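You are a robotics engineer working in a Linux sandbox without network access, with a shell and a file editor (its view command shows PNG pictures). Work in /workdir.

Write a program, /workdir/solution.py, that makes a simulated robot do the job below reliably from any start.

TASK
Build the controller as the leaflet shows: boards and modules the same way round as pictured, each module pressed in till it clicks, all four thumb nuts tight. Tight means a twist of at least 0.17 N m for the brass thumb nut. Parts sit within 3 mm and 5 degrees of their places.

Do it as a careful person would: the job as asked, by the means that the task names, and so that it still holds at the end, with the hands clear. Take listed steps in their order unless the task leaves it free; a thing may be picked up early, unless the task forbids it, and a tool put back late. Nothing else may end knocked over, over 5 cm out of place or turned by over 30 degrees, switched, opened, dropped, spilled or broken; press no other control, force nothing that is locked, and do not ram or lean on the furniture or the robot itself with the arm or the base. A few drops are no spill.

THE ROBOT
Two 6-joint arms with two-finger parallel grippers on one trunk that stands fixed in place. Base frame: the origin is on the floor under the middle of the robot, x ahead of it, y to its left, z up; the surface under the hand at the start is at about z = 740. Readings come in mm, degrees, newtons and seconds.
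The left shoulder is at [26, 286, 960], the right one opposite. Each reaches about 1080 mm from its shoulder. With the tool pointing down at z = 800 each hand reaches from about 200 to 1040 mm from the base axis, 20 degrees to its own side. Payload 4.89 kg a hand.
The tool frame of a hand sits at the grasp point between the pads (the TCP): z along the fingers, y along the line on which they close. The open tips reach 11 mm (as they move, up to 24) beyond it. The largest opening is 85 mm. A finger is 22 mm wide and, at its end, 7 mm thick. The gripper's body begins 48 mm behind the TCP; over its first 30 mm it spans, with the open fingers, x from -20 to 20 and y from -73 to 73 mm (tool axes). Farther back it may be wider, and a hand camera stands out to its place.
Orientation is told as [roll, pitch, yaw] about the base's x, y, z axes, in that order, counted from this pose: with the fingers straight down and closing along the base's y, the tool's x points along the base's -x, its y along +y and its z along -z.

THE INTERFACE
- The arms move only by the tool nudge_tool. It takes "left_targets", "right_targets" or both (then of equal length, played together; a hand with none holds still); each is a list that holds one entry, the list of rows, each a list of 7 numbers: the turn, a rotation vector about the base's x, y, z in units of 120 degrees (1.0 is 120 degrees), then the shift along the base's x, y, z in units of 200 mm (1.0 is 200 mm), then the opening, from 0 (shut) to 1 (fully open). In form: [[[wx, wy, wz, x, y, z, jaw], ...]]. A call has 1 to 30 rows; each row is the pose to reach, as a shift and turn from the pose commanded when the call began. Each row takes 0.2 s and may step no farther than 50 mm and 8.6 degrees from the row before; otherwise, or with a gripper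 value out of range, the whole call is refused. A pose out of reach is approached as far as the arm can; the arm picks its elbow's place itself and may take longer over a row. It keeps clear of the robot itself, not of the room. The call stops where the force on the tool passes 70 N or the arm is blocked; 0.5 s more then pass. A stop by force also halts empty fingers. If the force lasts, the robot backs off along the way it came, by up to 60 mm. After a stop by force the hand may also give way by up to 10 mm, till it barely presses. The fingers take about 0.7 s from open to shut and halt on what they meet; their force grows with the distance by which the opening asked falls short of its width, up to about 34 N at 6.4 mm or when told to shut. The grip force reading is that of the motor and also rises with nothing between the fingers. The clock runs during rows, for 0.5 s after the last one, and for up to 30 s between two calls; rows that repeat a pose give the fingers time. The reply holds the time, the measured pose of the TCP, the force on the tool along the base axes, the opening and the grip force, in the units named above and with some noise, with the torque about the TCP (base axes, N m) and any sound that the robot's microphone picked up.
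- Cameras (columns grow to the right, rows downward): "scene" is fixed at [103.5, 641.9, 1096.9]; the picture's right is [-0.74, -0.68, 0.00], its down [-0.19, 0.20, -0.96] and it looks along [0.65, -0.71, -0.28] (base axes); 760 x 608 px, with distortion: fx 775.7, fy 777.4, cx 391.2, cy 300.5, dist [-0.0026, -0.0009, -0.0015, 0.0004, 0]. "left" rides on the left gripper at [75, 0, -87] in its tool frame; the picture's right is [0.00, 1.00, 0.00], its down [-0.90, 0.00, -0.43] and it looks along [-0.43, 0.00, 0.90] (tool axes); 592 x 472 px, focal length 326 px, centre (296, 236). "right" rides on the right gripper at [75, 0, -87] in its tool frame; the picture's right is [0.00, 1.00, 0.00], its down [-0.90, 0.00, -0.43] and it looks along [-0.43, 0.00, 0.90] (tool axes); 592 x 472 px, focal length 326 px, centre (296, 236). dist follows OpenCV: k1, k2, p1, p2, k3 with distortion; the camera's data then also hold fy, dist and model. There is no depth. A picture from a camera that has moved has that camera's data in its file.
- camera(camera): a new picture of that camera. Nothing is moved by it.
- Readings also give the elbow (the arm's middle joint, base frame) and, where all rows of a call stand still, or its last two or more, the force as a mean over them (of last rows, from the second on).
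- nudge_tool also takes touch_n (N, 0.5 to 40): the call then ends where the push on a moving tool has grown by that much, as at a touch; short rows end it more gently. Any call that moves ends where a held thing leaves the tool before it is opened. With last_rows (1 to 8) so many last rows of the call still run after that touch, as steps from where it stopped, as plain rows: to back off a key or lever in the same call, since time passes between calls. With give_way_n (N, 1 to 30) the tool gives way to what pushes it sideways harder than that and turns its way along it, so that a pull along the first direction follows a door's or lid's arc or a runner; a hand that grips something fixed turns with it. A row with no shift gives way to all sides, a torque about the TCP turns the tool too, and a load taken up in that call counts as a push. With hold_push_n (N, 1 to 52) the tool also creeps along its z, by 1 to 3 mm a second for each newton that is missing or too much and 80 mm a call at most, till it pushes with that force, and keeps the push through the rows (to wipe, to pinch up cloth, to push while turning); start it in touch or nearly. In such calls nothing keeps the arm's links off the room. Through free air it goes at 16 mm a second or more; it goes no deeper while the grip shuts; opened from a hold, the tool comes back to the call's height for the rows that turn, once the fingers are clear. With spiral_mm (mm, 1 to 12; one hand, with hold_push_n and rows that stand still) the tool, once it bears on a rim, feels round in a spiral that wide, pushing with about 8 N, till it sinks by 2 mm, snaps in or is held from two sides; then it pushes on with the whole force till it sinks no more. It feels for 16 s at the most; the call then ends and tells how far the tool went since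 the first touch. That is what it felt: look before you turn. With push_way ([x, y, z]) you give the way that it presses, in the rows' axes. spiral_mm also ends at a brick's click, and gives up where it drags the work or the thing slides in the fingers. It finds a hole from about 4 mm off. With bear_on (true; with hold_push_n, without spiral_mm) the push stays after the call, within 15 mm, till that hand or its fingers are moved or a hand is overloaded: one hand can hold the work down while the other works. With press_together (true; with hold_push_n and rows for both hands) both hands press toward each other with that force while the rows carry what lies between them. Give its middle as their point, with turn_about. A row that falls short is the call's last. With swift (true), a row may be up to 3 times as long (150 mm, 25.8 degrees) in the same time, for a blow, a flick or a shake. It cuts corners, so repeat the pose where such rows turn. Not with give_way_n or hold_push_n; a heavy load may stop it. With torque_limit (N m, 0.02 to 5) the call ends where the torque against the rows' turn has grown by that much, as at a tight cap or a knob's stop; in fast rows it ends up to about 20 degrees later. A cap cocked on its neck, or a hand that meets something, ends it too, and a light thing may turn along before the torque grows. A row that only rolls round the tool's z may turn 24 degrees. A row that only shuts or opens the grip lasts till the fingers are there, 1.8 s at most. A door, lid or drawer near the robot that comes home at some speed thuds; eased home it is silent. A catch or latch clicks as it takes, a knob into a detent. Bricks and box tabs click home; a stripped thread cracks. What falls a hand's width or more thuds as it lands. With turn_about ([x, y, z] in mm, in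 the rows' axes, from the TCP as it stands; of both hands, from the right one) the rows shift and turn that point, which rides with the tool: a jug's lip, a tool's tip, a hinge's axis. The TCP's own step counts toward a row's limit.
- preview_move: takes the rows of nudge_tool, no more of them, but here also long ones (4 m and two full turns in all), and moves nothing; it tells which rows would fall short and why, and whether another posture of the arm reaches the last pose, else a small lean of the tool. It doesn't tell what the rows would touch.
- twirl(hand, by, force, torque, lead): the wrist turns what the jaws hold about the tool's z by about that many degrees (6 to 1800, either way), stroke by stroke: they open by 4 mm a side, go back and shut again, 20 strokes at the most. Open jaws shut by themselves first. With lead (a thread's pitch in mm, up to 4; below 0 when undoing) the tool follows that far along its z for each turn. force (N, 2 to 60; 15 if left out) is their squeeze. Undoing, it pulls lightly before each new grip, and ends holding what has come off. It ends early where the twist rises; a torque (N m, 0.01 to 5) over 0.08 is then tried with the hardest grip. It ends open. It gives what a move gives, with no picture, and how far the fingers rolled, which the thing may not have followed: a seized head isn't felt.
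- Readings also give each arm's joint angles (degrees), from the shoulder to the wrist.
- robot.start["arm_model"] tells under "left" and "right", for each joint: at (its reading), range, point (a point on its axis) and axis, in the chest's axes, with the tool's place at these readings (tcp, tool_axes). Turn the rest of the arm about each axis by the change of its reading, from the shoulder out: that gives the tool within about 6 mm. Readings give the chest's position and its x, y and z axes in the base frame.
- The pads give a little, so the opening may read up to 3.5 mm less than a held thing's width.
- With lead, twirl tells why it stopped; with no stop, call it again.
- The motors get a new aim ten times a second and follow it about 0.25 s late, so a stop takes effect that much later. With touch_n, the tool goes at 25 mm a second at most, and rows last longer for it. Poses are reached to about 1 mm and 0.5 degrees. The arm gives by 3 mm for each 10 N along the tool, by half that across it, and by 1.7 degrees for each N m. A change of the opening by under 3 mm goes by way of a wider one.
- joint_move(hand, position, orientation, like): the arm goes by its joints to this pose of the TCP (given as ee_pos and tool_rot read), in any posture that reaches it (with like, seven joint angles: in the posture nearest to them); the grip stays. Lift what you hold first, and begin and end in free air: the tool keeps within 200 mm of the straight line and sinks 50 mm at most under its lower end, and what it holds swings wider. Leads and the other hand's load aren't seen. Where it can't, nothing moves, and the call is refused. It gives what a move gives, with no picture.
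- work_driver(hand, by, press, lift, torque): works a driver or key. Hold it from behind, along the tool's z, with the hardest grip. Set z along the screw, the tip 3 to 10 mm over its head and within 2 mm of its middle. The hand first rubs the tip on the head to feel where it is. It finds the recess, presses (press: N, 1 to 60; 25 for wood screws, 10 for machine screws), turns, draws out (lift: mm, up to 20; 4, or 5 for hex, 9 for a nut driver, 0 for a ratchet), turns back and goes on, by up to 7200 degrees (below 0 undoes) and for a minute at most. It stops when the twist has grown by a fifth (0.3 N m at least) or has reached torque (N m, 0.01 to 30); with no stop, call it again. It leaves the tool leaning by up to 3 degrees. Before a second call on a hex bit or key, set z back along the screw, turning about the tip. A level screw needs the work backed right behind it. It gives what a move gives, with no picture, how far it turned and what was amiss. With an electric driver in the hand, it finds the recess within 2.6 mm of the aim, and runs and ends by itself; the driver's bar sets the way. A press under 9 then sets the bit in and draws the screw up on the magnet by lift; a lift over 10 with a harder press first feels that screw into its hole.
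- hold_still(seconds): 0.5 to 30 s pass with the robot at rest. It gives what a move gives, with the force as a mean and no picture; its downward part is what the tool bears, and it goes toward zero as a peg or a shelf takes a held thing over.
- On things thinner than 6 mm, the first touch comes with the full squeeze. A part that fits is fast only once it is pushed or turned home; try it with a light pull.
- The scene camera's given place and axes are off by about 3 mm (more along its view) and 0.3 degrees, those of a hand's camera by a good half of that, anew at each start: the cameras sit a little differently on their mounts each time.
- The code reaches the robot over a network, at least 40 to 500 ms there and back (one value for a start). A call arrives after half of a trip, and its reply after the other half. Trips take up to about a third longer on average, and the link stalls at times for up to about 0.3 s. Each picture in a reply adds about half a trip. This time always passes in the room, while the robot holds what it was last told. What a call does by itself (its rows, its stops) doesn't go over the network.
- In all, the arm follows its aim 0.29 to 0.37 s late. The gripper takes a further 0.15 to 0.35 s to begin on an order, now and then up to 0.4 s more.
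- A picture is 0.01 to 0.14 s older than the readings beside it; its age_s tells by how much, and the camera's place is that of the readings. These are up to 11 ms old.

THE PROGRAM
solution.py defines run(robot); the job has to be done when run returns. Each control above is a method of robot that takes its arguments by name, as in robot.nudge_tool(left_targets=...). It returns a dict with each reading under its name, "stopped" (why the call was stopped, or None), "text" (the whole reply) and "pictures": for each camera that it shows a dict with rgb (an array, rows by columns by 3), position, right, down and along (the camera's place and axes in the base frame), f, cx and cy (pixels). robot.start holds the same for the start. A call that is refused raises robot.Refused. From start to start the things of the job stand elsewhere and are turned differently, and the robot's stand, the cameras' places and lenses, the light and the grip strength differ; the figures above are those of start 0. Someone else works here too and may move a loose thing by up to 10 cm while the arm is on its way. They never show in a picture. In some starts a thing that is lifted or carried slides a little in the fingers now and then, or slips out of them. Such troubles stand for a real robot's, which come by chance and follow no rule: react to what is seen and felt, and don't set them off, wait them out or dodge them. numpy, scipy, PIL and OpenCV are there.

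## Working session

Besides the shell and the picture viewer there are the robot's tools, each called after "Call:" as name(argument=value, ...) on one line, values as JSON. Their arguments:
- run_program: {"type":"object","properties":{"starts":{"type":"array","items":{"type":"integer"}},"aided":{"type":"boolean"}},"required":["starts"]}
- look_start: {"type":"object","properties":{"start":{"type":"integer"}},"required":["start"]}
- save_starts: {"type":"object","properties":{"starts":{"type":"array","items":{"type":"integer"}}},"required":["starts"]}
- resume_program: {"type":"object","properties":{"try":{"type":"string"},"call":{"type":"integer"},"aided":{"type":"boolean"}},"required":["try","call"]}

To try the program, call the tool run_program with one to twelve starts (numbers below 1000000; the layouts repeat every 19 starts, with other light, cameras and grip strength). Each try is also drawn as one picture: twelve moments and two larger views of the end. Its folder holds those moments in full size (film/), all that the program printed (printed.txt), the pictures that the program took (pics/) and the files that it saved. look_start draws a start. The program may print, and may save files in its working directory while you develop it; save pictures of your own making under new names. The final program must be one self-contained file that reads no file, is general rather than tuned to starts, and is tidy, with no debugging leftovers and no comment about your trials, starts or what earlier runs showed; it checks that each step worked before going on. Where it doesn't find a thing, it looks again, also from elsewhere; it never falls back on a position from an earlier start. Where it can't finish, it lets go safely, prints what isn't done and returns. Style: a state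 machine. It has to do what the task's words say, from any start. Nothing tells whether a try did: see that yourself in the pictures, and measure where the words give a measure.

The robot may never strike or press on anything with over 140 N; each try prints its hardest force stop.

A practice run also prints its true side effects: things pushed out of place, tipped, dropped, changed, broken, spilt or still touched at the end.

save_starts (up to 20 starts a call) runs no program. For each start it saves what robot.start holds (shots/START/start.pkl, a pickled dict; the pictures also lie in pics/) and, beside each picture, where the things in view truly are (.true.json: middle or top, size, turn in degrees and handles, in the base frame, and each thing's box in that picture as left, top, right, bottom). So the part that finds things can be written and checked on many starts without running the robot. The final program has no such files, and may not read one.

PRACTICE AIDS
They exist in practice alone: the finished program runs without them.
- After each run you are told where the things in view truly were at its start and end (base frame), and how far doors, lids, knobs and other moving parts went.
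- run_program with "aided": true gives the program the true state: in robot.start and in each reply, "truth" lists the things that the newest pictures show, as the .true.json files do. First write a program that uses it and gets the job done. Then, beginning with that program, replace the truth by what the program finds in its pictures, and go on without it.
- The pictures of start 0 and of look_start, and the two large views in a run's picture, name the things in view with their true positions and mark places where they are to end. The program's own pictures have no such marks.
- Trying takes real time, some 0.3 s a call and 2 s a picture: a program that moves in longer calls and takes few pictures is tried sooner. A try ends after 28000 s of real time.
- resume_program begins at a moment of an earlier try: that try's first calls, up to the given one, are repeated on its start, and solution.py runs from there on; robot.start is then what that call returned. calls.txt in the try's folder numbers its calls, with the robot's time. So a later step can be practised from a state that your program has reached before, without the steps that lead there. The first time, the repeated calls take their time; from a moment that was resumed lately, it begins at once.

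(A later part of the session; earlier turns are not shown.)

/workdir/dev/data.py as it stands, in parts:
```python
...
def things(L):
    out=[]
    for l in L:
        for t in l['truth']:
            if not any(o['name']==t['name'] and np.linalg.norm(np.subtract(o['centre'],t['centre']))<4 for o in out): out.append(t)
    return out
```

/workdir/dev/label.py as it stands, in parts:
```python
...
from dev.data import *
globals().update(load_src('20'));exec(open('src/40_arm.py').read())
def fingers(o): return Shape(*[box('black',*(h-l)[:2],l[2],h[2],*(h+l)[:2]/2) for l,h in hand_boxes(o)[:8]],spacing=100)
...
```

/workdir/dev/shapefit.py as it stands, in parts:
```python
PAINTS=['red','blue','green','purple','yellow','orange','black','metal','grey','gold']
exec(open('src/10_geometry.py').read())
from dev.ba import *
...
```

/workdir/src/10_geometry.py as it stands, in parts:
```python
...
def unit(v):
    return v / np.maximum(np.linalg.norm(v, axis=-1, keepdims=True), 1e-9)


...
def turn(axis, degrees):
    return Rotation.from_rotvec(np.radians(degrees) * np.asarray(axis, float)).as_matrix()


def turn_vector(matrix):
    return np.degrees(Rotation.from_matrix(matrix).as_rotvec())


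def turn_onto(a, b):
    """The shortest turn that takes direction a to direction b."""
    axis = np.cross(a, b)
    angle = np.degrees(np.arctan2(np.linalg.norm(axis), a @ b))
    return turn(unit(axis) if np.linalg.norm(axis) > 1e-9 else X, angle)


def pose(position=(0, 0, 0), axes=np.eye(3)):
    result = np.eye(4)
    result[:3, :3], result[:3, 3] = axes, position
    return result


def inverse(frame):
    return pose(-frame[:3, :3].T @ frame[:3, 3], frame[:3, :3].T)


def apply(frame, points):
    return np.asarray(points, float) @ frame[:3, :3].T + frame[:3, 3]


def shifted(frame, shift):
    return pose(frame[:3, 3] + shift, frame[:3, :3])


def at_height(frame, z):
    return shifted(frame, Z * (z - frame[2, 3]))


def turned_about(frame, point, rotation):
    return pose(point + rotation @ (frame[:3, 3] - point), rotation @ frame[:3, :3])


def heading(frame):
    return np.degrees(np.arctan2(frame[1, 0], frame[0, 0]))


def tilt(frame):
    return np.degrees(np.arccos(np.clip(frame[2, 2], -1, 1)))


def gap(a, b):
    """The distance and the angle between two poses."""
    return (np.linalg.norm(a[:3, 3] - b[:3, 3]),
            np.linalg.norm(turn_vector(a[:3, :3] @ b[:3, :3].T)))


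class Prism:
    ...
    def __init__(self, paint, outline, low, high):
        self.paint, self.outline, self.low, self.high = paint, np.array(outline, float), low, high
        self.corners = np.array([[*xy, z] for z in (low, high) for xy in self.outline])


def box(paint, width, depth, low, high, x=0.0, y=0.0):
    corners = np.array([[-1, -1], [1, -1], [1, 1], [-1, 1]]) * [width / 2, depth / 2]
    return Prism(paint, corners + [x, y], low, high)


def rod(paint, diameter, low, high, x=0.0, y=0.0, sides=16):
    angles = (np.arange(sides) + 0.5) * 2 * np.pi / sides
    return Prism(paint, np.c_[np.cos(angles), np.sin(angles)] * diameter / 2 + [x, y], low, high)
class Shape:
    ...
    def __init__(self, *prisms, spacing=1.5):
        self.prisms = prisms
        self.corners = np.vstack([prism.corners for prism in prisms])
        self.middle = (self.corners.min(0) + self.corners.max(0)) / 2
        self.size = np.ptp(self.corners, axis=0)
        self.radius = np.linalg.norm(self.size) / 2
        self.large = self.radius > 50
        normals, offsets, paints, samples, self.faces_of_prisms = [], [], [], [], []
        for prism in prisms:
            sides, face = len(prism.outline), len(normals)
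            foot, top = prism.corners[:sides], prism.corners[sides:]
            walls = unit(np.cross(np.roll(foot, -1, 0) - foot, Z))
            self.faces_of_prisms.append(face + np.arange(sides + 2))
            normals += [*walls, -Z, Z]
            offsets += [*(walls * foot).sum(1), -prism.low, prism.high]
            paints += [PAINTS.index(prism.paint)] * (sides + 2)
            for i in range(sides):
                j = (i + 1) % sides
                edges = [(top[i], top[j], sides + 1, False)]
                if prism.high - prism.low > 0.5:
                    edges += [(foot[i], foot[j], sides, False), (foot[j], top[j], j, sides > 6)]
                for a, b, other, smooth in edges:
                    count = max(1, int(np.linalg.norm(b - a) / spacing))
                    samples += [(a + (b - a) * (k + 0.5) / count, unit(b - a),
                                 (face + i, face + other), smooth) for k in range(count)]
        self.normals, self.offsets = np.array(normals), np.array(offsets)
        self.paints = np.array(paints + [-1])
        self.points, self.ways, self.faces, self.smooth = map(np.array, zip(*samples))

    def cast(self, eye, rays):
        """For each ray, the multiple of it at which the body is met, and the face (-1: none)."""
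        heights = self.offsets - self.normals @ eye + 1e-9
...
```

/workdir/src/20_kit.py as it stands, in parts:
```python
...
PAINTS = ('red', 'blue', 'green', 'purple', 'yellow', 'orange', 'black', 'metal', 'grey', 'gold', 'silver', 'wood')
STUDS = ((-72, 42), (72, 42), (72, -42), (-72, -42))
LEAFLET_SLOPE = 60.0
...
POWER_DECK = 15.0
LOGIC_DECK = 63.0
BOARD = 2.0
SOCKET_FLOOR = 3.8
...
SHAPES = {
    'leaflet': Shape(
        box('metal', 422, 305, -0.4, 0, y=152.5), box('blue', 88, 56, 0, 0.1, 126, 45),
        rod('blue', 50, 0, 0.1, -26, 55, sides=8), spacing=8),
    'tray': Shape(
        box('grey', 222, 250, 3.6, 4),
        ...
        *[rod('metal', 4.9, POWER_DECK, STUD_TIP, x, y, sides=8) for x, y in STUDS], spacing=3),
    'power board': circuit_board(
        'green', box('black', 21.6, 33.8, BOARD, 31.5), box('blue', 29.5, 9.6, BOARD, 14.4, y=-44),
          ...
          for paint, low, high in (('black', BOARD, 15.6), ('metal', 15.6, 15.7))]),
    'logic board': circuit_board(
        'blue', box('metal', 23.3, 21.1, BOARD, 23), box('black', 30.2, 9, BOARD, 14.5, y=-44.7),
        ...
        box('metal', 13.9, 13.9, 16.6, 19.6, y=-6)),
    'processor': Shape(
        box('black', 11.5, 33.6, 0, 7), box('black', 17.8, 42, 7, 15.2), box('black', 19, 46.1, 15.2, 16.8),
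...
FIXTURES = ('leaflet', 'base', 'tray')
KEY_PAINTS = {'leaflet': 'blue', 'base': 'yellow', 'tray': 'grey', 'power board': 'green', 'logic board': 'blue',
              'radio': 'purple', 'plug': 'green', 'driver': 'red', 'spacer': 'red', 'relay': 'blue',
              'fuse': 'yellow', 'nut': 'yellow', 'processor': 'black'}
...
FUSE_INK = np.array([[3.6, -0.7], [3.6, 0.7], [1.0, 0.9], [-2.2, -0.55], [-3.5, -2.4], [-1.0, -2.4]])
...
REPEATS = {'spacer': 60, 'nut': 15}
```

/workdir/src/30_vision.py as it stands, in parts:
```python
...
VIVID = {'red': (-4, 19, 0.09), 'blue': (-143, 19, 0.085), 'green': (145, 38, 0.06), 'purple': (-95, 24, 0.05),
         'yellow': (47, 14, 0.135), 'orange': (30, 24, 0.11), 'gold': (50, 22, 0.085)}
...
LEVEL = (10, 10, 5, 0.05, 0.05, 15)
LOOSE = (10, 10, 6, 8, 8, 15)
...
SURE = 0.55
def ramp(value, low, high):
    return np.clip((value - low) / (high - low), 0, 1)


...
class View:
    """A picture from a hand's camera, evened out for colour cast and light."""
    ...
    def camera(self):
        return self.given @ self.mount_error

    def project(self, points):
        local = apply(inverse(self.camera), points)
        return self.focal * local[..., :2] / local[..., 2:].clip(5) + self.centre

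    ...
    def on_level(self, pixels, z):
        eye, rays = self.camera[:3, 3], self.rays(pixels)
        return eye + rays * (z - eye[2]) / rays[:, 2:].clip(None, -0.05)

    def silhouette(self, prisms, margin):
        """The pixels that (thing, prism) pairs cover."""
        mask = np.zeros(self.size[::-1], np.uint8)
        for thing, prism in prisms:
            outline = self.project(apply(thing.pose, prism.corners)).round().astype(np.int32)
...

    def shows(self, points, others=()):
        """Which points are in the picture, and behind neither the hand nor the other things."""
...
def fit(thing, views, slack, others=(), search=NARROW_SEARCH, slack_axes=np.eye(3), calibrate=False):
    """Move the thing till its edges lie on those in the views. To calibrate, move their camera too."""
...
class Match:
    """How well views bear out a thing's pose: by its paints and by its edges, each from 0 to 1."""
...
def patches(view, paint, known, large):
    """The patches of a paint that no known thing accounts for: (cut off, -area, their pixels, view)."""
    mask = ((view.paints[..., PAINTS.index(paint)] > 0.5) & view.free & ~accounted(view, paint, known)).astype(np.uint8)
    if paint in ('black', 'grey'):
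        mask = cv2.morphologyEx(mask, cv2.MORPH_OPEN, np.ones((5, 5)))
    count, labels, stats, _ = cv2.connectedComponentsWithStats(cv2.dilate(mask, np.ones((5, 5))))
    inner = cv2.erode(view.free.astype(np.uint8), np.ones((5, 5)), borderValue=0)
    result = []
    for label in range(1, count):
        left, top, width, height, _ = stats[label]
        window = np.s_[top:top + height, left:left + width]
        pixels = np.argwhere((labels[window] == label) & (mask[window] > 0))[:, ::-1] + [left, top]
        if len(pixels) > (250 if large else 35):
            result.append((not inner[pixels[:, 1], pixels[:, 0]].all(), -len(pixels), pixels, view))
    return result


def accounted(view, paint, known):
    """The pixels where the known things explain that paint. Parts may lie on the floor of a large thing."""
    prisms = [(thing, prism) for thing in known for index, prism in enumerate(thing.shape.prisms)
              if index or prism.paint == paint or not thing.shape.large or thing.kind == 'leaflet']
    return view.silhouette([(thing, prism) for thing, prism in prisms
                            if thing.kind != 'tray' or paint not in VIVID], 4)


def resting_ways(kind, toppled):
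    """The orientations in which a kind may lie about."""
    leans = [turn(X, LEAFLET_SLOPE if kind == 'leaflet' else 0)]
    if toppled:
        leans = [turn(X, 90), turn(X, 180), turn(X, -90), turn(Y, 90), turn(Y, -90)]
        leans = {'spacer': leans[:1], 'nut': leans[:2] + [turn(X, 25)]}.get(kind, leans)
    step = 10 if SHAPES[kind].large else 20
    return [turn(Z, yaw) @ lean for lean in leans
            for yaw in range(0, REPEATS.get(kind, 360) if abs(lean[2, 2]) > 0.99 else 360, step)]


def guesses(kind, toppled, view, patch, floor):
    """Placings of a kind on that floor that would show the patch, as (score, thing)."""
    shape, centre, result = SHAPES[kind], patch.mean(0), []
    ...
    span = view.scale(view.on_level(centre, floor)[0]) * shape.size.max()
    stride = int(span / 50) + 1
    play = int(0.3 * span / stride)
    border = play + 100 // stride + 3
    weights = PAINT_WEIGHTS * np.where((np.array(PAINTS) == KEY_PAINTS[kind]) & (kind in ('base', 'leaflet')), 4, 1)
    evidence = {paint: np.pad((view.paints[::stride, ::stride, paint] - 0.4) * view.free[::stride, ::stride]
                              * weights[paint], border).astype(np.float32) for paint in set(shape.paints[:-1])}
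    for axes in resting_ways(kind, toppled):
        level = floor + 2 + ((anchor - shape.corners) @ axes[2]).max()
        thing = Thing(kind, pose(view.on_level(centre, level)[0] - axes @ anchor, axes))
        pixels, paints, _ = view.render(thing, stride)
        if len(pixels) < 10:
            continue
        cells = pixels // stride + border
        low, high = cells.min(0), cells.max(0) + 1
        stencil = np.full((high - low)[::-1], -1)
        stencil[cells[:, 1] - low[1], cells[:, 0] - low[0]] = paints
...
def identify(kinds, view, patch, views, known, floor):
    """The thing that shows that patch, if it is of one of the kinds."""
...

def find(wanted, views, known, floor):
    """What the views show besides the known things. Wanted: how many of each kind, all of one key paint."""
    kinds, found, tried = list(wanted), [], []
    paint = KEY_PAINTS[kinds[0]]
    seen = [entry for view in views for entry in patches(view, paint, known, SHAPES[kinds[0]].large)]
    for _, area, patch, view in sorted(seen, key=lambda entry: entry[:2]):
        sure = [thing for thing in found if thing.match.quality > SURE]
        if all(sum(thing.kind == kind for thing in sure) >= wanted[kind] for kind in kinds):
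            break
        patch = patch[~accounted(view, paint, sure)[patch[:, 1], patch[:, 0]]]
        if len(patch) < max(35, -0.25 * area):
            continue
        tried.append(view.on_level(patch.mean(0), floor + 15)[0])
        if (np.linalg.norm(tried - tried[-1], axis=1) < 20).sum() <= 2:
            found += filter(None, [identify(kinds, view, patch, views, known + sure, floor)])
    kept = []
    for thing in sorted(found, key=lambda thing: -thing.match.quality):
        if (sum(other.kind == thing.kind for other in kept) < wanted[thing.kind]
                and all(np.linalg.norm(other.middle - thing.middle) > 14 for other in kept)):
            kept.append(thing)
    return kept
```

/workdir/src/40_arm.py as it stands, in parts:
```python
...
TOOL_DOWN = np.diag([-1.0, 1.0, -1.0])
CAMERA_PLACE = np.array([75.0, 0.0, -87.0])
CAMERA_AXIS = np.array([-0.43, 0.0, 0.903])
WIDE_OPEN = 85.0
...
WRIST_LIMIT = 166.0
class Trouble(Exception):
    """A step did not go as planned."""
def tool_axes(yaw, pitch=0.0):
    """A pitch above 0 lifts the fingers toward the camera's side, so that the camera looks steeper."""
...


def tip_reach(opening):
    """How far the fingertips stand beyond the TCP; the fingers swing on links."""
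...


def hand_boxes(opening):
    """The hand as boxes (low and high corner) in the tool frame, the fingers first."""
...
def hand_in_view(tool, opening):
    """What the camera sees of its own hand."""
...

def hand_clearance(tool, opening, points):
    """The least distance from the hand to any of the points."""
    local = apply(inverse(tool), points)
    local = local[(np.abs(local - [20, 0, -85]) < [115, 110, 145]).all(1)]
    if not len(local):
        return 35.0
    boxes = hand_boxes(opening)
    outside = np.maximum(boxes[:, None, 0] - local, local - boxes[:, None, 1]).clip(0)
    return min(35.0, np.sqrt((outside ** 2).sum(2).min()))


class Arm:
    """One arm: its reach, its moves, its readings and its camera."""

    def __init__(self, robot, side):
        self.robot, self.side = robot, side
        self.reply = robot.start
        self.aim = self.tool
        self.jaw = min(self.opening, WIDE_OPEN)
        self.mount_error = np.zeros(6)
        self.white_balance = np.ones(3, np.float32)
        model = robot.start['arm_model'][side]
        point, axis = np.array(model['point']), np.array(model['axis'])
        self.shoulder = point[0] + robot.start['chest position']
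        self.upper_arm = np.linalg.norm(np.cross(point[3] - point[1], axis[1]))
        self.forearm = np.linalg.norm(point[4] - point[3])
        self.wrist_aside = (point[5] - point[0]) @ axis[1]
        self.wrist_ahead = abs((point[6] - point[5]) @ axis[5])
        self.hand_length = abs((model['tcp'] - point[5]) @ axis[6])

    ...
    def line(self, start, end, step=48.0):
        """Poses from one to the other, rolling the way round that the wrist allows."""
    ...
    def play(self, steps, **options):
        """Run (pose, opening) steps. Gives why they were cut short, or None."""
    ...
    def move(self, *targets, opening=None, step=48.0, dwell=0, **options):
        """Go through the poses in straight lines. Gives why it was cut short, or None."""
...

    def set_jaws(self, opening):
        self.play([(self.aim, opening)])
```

```bash
cd /workdir && python - <<'E'
s=open('src/10_geometry.py').read()
s=s.replace('''        self.points, self.ways, self.faces, self.smooth = map(np.array, zip(*samples))
''','''        self.points, self.ways, self.faces, self.smooth = map(np.array, zip(*samples))
        cloud = np.vstack([self.points, *[prism.top_points(2 * spacing) for prism in prisms]])
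        self.cloud = cloud[np.unique(cloud // 2.5, axis=0, return_index=True)[1]]
''')
s=s.replace('''for xy in self.outline])

''','''for xy in self.outline])

    def top_points(self, spacing):
        """Points spread over the top of a box."""
        if len(self.outline) != 4:
            return np.zeros((0, 3))
        lines = [np.arange(low, high, spacing) for low, high in zip(self.outline.min(0), self.outline.max(0))]
        return np.stack(np.meshgrid(*lines, self.high), -1).reshape(-1, 3)

''')
open('src/10_geometry.py','w').write(s)

s=open('src/20_kit.py').read()
s=s.rstrip()+'''

# Ways to hold an upright part, the best first: the axis along which the jaws close,
# the width that they meet, and the point between the fingertips.
GRIPS = {
    'power board': ((X, 21.6, (0, 0, 14)), (Y, 33.8, (0, 0, 17))),
    'logic board': ((X, 23.3, (0, 0, 8)), (Y, 21.1, (0, 0, 9))),
    'driver': ((Y, 18, (2, 0, 14)), (X, 18, (3.3, 0, 18))),
    'fuse': ((Y, 8.9, (0, 0, 14)), (X, 28.9, (0, 0, 14))),
    'relay': ((Y, 20.7, (0, 0, 18)), (X, 27.7, (0, 0, 18))),
    'spacer': ((X, 11, (0, 0, 28)),),
    'nut': ((X, 23.4, (0, 0, 5)), (X, 23.4, (0, 0, 8))),
    'radio': ((X, 22, (0, 0, 10.5)), (Y, 34, (0, 2, 10.5))),
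    'processor': ((X, 19, (0, 0, 10.5)), (Y, 47, (0, -0.7, 10.5))),
    'plug': ((Y, 12.8, (0, 0, 11.5)), (X, 20.9, (0, 0, 11.5))),
}

# The leaflet's steps: the part, what it goes on, and where it sits on that.
STEPS = (
    ('power board', 'base', (0, 0, POWER_DECK)),
    *[('driver', 'power board', (-42, y, SOCKET_FLOOR)) for y in (21, -21)],
    ('fuse', 'power board', (43, -23, SOCKET_FLOOR)),
    ('relay', 'power board', (43, 19, SOCKET_FLOOR)),
    *[('spacer', 'base', (*stud, POWER_DECK + BOARD)) for stud in STUDS],
    ('logic board', 'base', (0, 0, LOGIC_DECK)),
    *[('nut', 'base', (*stud, LOGIC_DECK + BOARD)) for stud in STUDS],
    ('radio', 'logic board', (39, 0, SOCKET_FLOOR)),
    ('processor', 'logic board', (-39, 0, SOCKET_FLOOR)),
    *[('plug', 'logic board', (x, 38, SOCKET_FLOOR)) for x in (-19, 19)],
)

'''
open('src/20_kit.py','w').write(s)

s=open('src/30_vision.py').read()
a=s.index("def accounted(");b=s.index("def resting_ways(")
s=s[:a]+'''def accounted(view, paint, known):
    """The pixels where the known things explain that paint. Parts may lie on the large ones."""
    alike = (paint, 'gold') if paint == 'yellow' else (paint,)
    return view.silhouette([(thing, prism) for thing in known for index, prism in enumerate(thing.shape.prisms)
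                            if not thing.shape.large or thing.kind == 'leaflet' or prism.paint in alike
                            or index and paint not in VIVID], 4)


def floor_at(view, pixel, known, table):
    """The height of what a part seen at that pixel would lie on."""
    floors = [table + 2]
    for thing in known:
        if thing.shape.large and thing.kind != 'leaflet':
            plate = thing.shape.prisms[0]
            level = thing.pose[2, 3] + plate.high
            if (np.abs(apply(inverse(thing.pose), view.on_level(pixel, level + 10)[0])[:2]) < plate.outline.max(0)).all():
                floors.append(level)
    return max(floors)


'''+s[b:]
s=s.replace("level = floor + 2 + ((","level = floor + ((")
s=s.replace("(250 if large else 35)","(120 if large else 35)")
s=s.replace("""    leans = [turn(X, LEAFLET_SLOPE if kind == 'leaflet' else 0)]
""","""    if kind == 'leaflet':
        return [turn(Z, yaw) @ turn(X, LEAFLET_SLOPE) for yaw in range(-150, -29, 5)]
    leans = [np.eye(3)]
""")
a=s.index("def find(")
s=s[:a]+'''def find(wanted, views, known, table):
    """What the views show besides the known things. Wanted: how many of each kind, all of one key paint."""
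    kinds, found, tried = list(wanted), [], []
    paint, large = KEY_PAINTS[kinds[0]], SHAPES[kinds[0]].large
    seen = [entry for view in views for entry in patches(view, paint, known, large)]
    for _, area, patch, view in sorted(seen, key=lambda entry: entry[:2]):
        sure = [thing for thing in found if thing.match.quality > SURE]
        if all(sum(thing.kind == kind for thing in sure) >= wanted[kind] for kind in kinds):
            break
        patch = patch[~accounted(view, paint, sure)[patch[:, 1], patch[:, 0]]]
        if len(patch) < max(35, -0.25 * area):
            continue
        floor = table + 2 if large else floor_at(view, patch.mean(0), known, table)
        tried.append(view.on_level(patch.mean(0), floor + 15)[0])
        if (np.linalg.norm(tried - tried[-1], axis=1) < 20).sum() <= 2:
            found += filter(None, [identify(kinds, view, patch, views, known + sure, floor)])
    kept = []
    for thing in sorted(found, key=lambda thing: -thing.match.quality):
        spare = sum(other.kind == thing.kind for other in kept) >= wanted[thing.kind]
        if (all(np.linalg.norm(other.middle - thing.middle) > 14 for other in kept)
                and not (spare and (large or thing.match.quality < SURE))):
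            kept.append(thing)
    return kept


def steady(thing, views, others):
    """Measure a loose part finely: stand it straight if it nearly is, and read a fuse's print."""
    if tilt(thing.pose) < (1.5 if thing.shape.large else 6):
        thing.pose = turned_about(thing.pose, thing.middle, turn_onto(thing.pose[:3, 2], Z))
    fit(thing, views, LEVEL if tilt(thing.pose) < 1 else LOOSE, others, search=(3, 2, 1.5, 1.5))
    if thing.kind == 'fuse':
        spots = apply(thing.pose, np.c_[np.r_[FUSE_INK, -FUSE_INK], np.full(2 * len(FUSE_INK), thing.shape.size[2])])
        inked, blank = sum(cv2.remap(view.rgb, np.float32([view.project(spots)]), None, cv2.INTER_CUBIC)
                           .reshape(2, -1).sum(1) * view.shows(spots, others).all() for view in views)
        if inked > blank:
            thing.pose = thing.pose @ pose(axes=turn(Z, 180))

'''
open('src/30_vision.py','w').write(s)

s=open('src/40_arm.py').read()
s=s.replace('''        self.mount_error = np.zeros(6)
        self.white_balance = np.ones(3, np.float32)
''','''        self.mount_error = np.eye(4)
        self.sounds = ''
        self.load, self.hold = None, None
''')
a=s.index("def hand_clearance(");b=s.index("class Arm:")
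s=s[:a]+'''def box_corners(boxes):
    return np.concatenate([boxes[:, ends, [0, 1, 2]] for ends in itertools.product((0, 1), repeat=3)])


def box_distance(boxes, points):
    """The least distance from the boxes to any of the points, up to 30."""
    points = points[((points > boxes[:, 0].min(0) - 30) & (points < boxes[:, 1].max(0) + 30)).all(1)].T
    outside = np.maximum(boxes[:, 0, :, None] - points, points - boxes[:, 1, :, None]).clip(0)
    return np.sqrt((outside ** 2).sum(1).min(initial=900))


def backed_off(tool, distance):
    return shifted(tool, -distance * tool[:3, 2])


'''+s[b:]
s=s.replace('''    def set_jaws(self, opening):
        self.play([(self.aim, opening)])
''','''    def set_jaws(self, opening):
        self.play([(self.aim, opening)])

    def settle(self, target):
        """Go to the pose and make up for what the arm misses it by. Gives the turn and shift that this took."""
        self.move(target, dwell=1)
        for _ in range(4):
            distance, angle = gap(self.tool, target)
            if distance < 0.4 and angle < 0.2:
                break
            self.move(pose(self.aim[:3, 3] + 0.8 * (target - self.tool)[:3, 3],
                           turn(turn_vector(target[:3, :3] @ self.tool[:3, :3].T), 0.8) @ self.aim[:3, :3]), dwell=1)

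    def look(self):
        if self.load:
            self.load.pose = self.tool @ self.hold
        picture = self.robot.camera(camera=self.side)['pictures'][self.side]
        return View(picture, hand_in_view(self.tool, self.opening), self.mount_error)
''')
s=s.replace("CAMERA_AXIS = np.array([-0.43, 0.0, 0.903])","CAMERA_AXES = np.array([[0.0, 1.0, 0.0], [-0.903, 0.0, -0.43], [-0.43, 0.0, 0.903]]).T")
open('src/40_arm.py','w').write(s)
E
cat > src/50_bench.py <<'E'
# ---------------------------------------------------------------------------
# The bench: what lies where, and where an arm can go without touching it
# ---------------------------------------------------------------------------

TABLE_HEIGHT = 740.0
# Kinds that share a key paint are told apart in one search. The large things go first.
SEARCH_GROUPS = (('leaflet',), ('base',), ('tray',), ('power board',), ('logic board',), ('radio',), ('plug',),
                 ('driver', 'spacer'), ('relay',), ('fuse', 'nut'), ('processor',))
MAP_CELL = 3
# The room left to the walls ahead, on the left and on the right. The side wall has a sill.
HAND_TO_WALL = np.array([12, 12, 72])
JOINT_TO_WALL = 58


class Bench:

    def __init__(self, arms):
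        self.arms, self.things, self.fitted = arms, [], []
        self.table = TABLE_HEIGHT
        self.walls = np.array([np.inf, np.inf, np.inf])
        self.bare = np.zeros((0, 3))

    def all(self, kind):
        return [thing for thing in self.things if thing.kind == kind]

    def loose(self, kind):
        return [thing for thing in self.all(kind) if thing not in self.fitted]

    def besides(self, *left_out):
        return [thing for thing in self.things if thing not in left_out]

    def forget(self, thing):
        self.things = self.besides(thing)

    def lacking(self, kind):
        return max(1, sum(step[0] == kind for step in STEPS)) - len(self.all(kind))

    def search(self, views, kinds=tuple(SHAPES)):
        """Look in the views for those of the kinds that are not all known."""
        for group in SEARCH_GROUPS:
            if any(self.lacking(kind) > 0 for kind in group if kind in kinds):
                self.things += find({kind: self.lacking(kind) for kind in group}, views, self.things, self.table)

    def update(self, views, kinds=()):
        """Forget the loose parts that are no longer where they were, and look for them and for these kinds."""
        kinds = list(kinds)
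        for thing in self.besides(*self.fitted, *[arm.load for arm in self.arms]):
            if thing.kind not in FIXTURES:
                match = Match(thing, views[-2:], self.besides(thing))
                if match.looks > 0.6 and match.paints < 0.3:
                    self.forget(thing)
                    kinds.append(thing.kind)
        self.search(views, kinds)

    def map_table(self, views):
        """Find where the wood grain shows: it ends at the walls, and parts can be set down on it."""
        cells = np.mgrid[200:1400:MAP_CELL, -900:900:MAP_CELL, 0:1][..., 0].transpose(1, 2, 0) + Z * self.table
        seen, grained = np.zeros((2, *cells.shape[:2]))
        for view in views:
            pixels = view.project(cells).astype(np.float32)
            open_view = view.free & ~view.silhouette([(thing, thing.shape.prisms[0]) for thing in self.things], 4)
            shown, wood, light = (cv2.remap(np.float32(image), pixels, None, cv2.INTER_LINEAR) for image in (
                open_view, view.paints[..., PAINTS.index('wood')], np.log(view.rgb.mean(2).clip(0.05))))
            grain = np.abs(cv2.GaussianBlur(light, (0, 0), 1) - cv2.GaussianBlur(light, (0, 0), 2)) > 0.004
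            seen += shown
            grained += shown * wood * (cv2.blur(np.float32(grain), (11, 11)) > 0.5)
        share = grained / seen.clip(1)
        evidence = share - 0.5 * seen.clip(0, 1)
        ahead, across = evidence.sum(1), evidence.sum(0)
        self.walls = np.array([cells[ahead.cumsum().argmax(), 0, 0], cells[0, across.cumsum().argmax(), 1],
                               -cells[0, ::-1][across[::-1].cumsum().argmax(), 1]])
        if across.cumsum().max() - across.sum() < 500:
            self.walls[1] = np.inf
        bare = cv2.erode(np.uint8(cv2.blur(share, (5, 5)) > 0.4), np.ones((27, 27)), borderValue=0) > 0
        self.bare = cells[::10, ::10][bare[::10, ::10]]

    def cloud(self, *left_out):
        return np.vstack([np.zeros((0, 3))] + [apply(thing.pose, thing.shape.cloud) for thing in self.besides(*left_out)])

    def clearance(self, arm, tool, boxes, cloud):
        """How far the hand stays from the cloud; below 0 if the arm cannot or must not be there."""
        posture = arm.posture(tool)
        if posture is None or abs(posture[1]) > WRIST_LIMIT:
            return -1.0
        joints, corners = posture[0][1:], apply(tool, box_corners(boxes))
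        toward_walls = np.array([X, Y, -Y]).T
        low = joints[:, 2:] < self.table + 255
        other = next(other for other in self.arms if other is not arm)
        if ((corners @ toward_walls + HAND_TO_WALL > self.walls).any()
                or (joints @ toward_walls + JOINT_TO_WALL + low * HAND_TO_WALL > self.walls).any()
                or joints[:, 2].min() < self.table + 90 or corners[:, 2].min() < self.table + 0.7
                or np.linalg.norm((np.r_[joints, corners] - other.aim[:3, 3])[:, :2], axis=1).min() < 150):
            return -1.0
        tall = cloud[cloud[:, 2] > joints[:, 2].min() - 70]
        if np.linalg.norm(tall[:, None] - joints, axis=2).min(initial=np.inf) < 70:
            return -1.0
        return box_distance(boxes, apply(inverse(tool), cloud))

    def bulk(self, arm, opening):
        """The hand and its load as boxes in the tool frame."""
        if not arm.load:
            return hand_boxes(opening)
        corners = apply(arm.hold, arm.load.shape.corners)
        return np.r_[hand_boxes(arm.opening), [[corners.min(0), corners.max(0)]]]

    def route(self, arm, goal, opening):
        """Poses that lead to the goal over the things, as low as is safe; None if there are none."""
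        boxes, cloud = self.bulk(arm, max(opening, arm.opening)), self.cloud(arm.load)
        hanging = -min((box_corners(boxes) @ frame[2, :3]).min() for frame in (arm.aim, goal))
        needed = min(14.0, *[0.7 * self.clearance(arm, frame, boxes, cloud) for frame in (arm.aim, goal)])
        for wanted, pull, height in itertools.product((14.0, 5.0), (0, 40, 100, 180, 280), (70, 90, 112, 160)):
            crossing = []
            for frame in (arm.aim, goal):
                lifted = at_height(frame, max(frame[2, 3], self.table + height + hanging))
                inward = unit(np.r_[0, 0, lifted[2, 3]] - lifted[:3, 3]) * pull * ramp(frame[0, 3], 400, 700)
                crossing.append(shifted(lifted, inward))
            legs = ((crossing[:1] + arm.line(*crossing, step=20), wanted),
                    (arm.line(arm.aim, crossing[0], step=15) + arm.line(crossing[1], goal, step=15), needed))
            if all(self.clearance(arm, frame, boxes, cloud) >= least for frames, least in legs for frame in frames):
                return crossing + [goal]
        return None

    def viewpoints(self, arm, point, distance, like=None, unlike=None):
        """Poses from which the camera sees the point, those turned like one pose first.

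        With unlike, a camera's place, they see it from another side than that camera.
        """
        like = arm.aim if like is None else like
        boxes, cloud, ranked = self.bulk(arm, WIDE_OPEN), self.cloud(arm.load), []
        spots = ((0, -0.2), (0, -0.45), (-0.4, -0.25), (0.4, -0.25), (-0.65, -0.2), (0.65, -0.2), (0, 0.05))
        for yaw, pitch, spot, stretch in itertools.product(range(-180, 180, 30), (0, 15, -20), spots, (1, 1.3)):
            axes = tool_axes(heading(like @ pose(axes=TOOL_DOWN)) + yaw, pitch)
            sight = axes @ CAMERA_AXES @ unit(np.r_[spot, 1])
            tool = pose(point - sight * distance * stretch - axes @ CAMERA_PLACE, axes)
            cost = gap(tool, like)[1] + 50 * np.hypot(spot[0], spot[1] + 0.2) + 200 * stretch + 80 * sight[2]
            if unlike is not None:
                cost += 4 * max(0, 35 - np.degrees(np.arccos(np.clip(sight @ unit(point - unlike), -1, 1))))
            ranked.append((cost, tool))
        for _, tool in sorted(ranked, key=lambda entry: entry[0]):
            eye = apply(tool, CAMERA_PLACE)
            hidden = any(leaflet.shape.cast(apply(inverse(leaflet.pose), eye), (point - eye)[None] @ leaflet.pose[:3, :3])[0] < 1
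                         for leaflet in self.all('leaflet'))
            if not hidden and self.clearance(arm, tool, boxes, cloud) > 18:
                yield tool

    def go(self, arm, goal, opening=None):
        opening = arm.jaw if opening is None or arm.load else opening
        route = self.route(arm, goal, opening)
        if route is None:
            raise Trouble(f'there is no free way for the {arm.side} arm')
        rising = arm.line(arm.aim, route[0]) if gap(arm.aim, route[0])[0] > 1 else []
        onward = arm.line(*route[:2]) + arm.line(*route[1:]) + [goal]
        reason = arm.play([(frame, arm.jaw) for frame in rising] + [(frame, opening) for frame in onward])
        if reason:
            raise Trouble(reason)

    def look_at(self, arm, point, distance, opening=WIDE_OPEN, **wishes):
        """A view of the point, or None if the arm has no place to take it from."""
        for tool in itertools.islice(self.viewpoints(arm, point, distance, **wishes), 4):
            if self.route(arm, tool, opening):
                self.go(arm, tool, opening)
                return arm.look()
        return None

    def parking(self, arm):
        return pose(arm.shoulder * [1, 0.95, 1] + [380, 0, 60], TOOL_DOWN)

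    def make_way_for(self, arm):
        for other in self.arms:
            if other is not arm and gap(other.aim, self.parking(other))[0] > 10:
                self.go(other, self.parking(other), 30)


E
cat > src/60_plan.py <<'E'
# ---------------------------------------------------------------------------
# Planning how a part gets from where it lies to where it belongs
# ---------------------------------------------------------------------------

HOVER = 38.0
RELEASE_PLAY = 8.0
# A nut is set on with the wrist wound back, so that the first stroke takes the thread.
NUT_START_ROLL = -140.0


class Plan:
    """One arm's grasp on a part, as the tool's pose in the part's frame, and where the part is to go."""

    def __init__(self, cost, arm, part, grasp, width, opening, goal, final):
        self.cost, self.arm, self.part, self.grasp, self.width = cost, arm, part, grasp, width
        self.opening, self.goal, self.final = opening, goal, final

    @property
    def pick(self):
        return self.part.pose @ self.grasp

    @property
    def hover(self):
        return backed_off(self.pick, 2 * HOVER if self.part.shape.large else HOVER)


def repeats(kind):
    return [pose(axes=turn(Z, angle)) for angle in range(0, 360, max(30, REPEATS.get(kind, 360)))]


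def grasps(grips, pitches, bites=((6, 0),)):
    """Tool poses in the part's frame, as (cost, pose, width). A bite: how deep and how far aside the pads lie."""
    for (rank, (axis, width, tips)), flip, pitch, (depth, aside) in itertools.product(
            enumerate(grips), (0, 180), pitches, bites):
        axes = tool_axes(90 * axis[0] + flip, pitch)
        yield (2.0 * rank + 0.5 * (6 - depth) + 0.2 * abs(aside),
               pose(tips + 6 * Z + axes @ [aside, 0, depth - tip_reach(width)], axes), width)


def body_grips(part):
    """Grips across the whole of a part, which suit it whichever way it lies."""
    if part.kind == 'spacer':
        return (X, 11, 28 * Z), (Y, 12, 28 * Z)
    return [(axis, axis @ part.shape.size, part.shape.middle - 4 * Z) for axis in (X, Y)]


def awkwardness(bench, arm, tool, width, opening, cloud, roll=0.0):
    """What it costs to have the hand there with the jaws between these openings; infinite if it cannot be."""
    boxes = np.r_[hand_boxes(width)[:2], hand_boxes(opening)]
    fingers = bench.clearance(arm, tool, boxes, cloud)
    if fingers < 1 or bench.clearance(arm, backed_off(tool, HOVER + 10), boxes, cloud) < 1:
        return np.inf
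    body = min(box_distance(boxes[-4:], apply(inverse(tool), cloud)),
               apply(tool, box_corners(boxes[-4:]))[:, 2].min() - bench.table)
    winding = abs(arm.posture(tool)[1] - roll)
    return np.inf if body < 8 else 12 / fingers + 40 / body + (winding / (40 if roll else 110)) ** 2


def plans(bench, part, options, goals, final):
    """All ways to take the part to one of the goals with one of the grasps."""
    cloud = bench.cloud(part)
    roll = NUT_START_ROLL if final and part.kind == 'nut' else 0.0
    for (cost, grasp, width), arm in itertools.product(options, bench.arms):
        picks = [(awkwardness(bench, arm, part.pose @ repeat @ grasp, width, width + play, cloud) + 30 / play
                  + np.dot(gap(part.pose @ repeat @ grasp, arm.aim), (1 / 250, 1 / 80)), width + play, repeat)
                 for repeat in repeats(part.kind) for play in (14, 7)]
        picking, opening, taken = min(picks, key=lambda pick: pick[0])
        if picking < np.inf:
            for goal in goals:
                placing = awkwardness(bench, arm, goal @ grasp, width, width + RELEASE_PLAY, cloud, roll)
                if placing < np.inf and arm.posture(at_height(goal @ grasp, bench.table + 150)):
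                    yield Plan(cost + picking + placing, arm, part, taken @ grasp, width, opening,
                               goal @ inverse(taken), final)


def spare_places(bench, part):
    """Poses on the bare table between the arms in which the part is upright, or a quarter turn nearer to it."""
    cloud = bench.cloud(part)[::4, :2]
    spots = [spot for spot in bench.bare if np.linalg.norm(cloud - spot[:2], axis=1).min() > 45 + part.shape.radius]
    between = np.mean([bench.parking(arm)[:3, 3] for arm in bench.arms], axis=0)
    up = Z if tilt(part.pose) < 135 else X
    lift = Z * -(part.shape.corners @ up).min()
    return [pose(spot + lift, turn(Z, yaw) @ turn_onto(up, Z)) for yaw in range(0, 360, 30)
            for spot in sorted(spots, key=lambda spot: np.linalg.norm(spot - between))[:9:4]]


def best_plan(bench, parts, seat, spoilt=()):
    """The easiest way to bring one of the parts to the seat, or else to a better place on the table.

    Spoilt are tool poses at which a grasp has failed.
    """
    for part in parts:
        if part.kind == 'spacer' and tilt(part.pose) > 45 and part.pose[0, 2] > 0:
            part.pose = turned_about(part.pose, part.middle, turn(part.pose[:3, 0], 180))
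    kind = parts[0].kind
    upright = [part for part in parts if tilt(part.pose) < (40 if part.shape.large else 8)]
    seats = [seat @ repeat for repeat in repeats(kind)]
    choices = (
        (plans(bench, part, grasps(GRIPS[kind], (0,)), seats, True) for part in upright),
        (plans(bench, part, grasps(GRIPS[kind], (-18, 18)), seats, True) for part in upright if kind != 'nut'),
        (plans(bench, part, grasps(GRIPS[kind], (0, -18, 18, -36, 36)), spare_places(bench, part), False)
         for part in parts if tilt(part.pose) < 45),
        (plans(bench, part, grasps(body_grips(part), range(-144, 145, 18), ((6, 0), (3, -7.5), (3, 7.5))),
               spare_places(bench, part), False) for part in parts if not part.shape.large))
    for choice in choices:
        found = list(itertools.chain(*choice))
        if found:
            return min(found, key=lambda plan: plan.cost + sum(
                6 * (np.array(gap(plan.pick, tool)) < 8).all() for tool in spoilt))
    raise Trouble(f'no hand can get at the {kind}')


E
```

```text
(no output)
```

```bash
cd /workdir && ls runs/008_start1 runs/008_start1/pics | head -20; ls runs/008_start1/pics | wc -l; head -5 runs/008_start1/calls.txt | cut -c1-300; python - <<'E'
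import pickle
l=pickle.load(open('runs/005_start0/drv_hover.pkl','rb'));print(l['taken'],l['text'])
E
grep -n -i -A3 "twirl" runs/006_start0/printed.txt | cut -c1-400 | head -40; df -h /workdir | tail -1
```

```text
runs/008_start1:
calls.txt
film
film.png
log.pkl
pics
printed.txt
solution.py

runs/008_start1/pics:
000_left.json
000_left.png
000_right.json
000_right.png
000_scene.json
000_scene.png
002_right.json
002_right.png
004_left.json
004_left.png
106
1 1.4 s nudge_tool
2 1.6 s camera
3 3.0 s nudge_tool
4 3.2 s camera
5 5.2 s nudge_tool
 taken
42:twirl t 370.2 cmd [626.8 -32.3 836.8] pos [626.8, -32.3, 836.8] [-0.9, -0.2, -0.3] F [-0.5, 0.5, 0.5] M [0.0, 0.0, 0.04] w 35.3 0.1 stop None ['fingers rolled: 720.0', 'strokes: 6', [0.08, 0.31, -0.16]]
43-[('controller b', [668.0, 40.0, 775.0], -90.0, 0, 740.0), ('logic board', [666.0, 40.0, 814.0], -90.0, 0, 803.0), ('brass thumb ', [627.0, -32.0, 814.0], -165.0, 0, 807.0)]
44:twirl t 421.9 cmd [626.1 -32.3 835.8] pos [626.1, -32.3, 835.8] [-1.4, -0.5, -0.2] F [0.0, 0.8, 0.7] M [-0.04, 0.02, 0.02] w 35.3 0.2 stop None ['fingers rolled: 720.0', 'strokes: 6', [-0.04, 0.16, 0.11]]
45-[('controller b', [668.0, 40.0, 775.0], -90.0, 0, 740.0), ('logic board', [666.0, 40.0, 814.0], -90.0, 0, 803.0), ('brass thumb ', [627.0, -33.0, 812.0], -165.0, 0, 806.0)]
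46:twirl t 474.8 cmd [626.4 -32.1 834.5] pos [626.4, -32.1, 834.5] [-1.5, -0.6, -0.6] F [0.0, 0.0, 0.7] M [0.0, 0.01, 0.03] w 35.3 0.1 stop None ['fingers rolled: 720.0', 'strokes: 6', [-0.06, -0.06, -0.12]]
47-[('controller b', [668.0, 40.0, 775.0], -90.0, 0, 740.0), ('logic board', [666.0, 40.0, 814.0], -90.0, 0, 802.0), ('brass thumb ', [627.0, -33.0, 811.0], -165.0, 0, 804.0)]
48:twirl t 489.3 cmd [626.3 -32.2 834.6] pos [626.3, -32.2, 834.6] [-1.6, 0.3, 28.1] F [-0.1, 0.0, -0.2] M [0.0, 0.01, -0.01] w 35.3 0.1 stop the twist at the wrist rose to the torque asked for ['fingers rolled: 26.0', 'strokes: 2', [-0.06, -0.17, 0.01]]
49-[('controller b', [668.0, 40.0, 775.0], -90.0, 0, 740.0), ('logic board', [666.0, 40.0, 814.0], -90.0, 0, 802.0), ('brass thumb ', [627.0, -33.0, 811.0], 164.0, 0, 804.0)]
/dev/vda        252G  2.8G   79G   4% /
```

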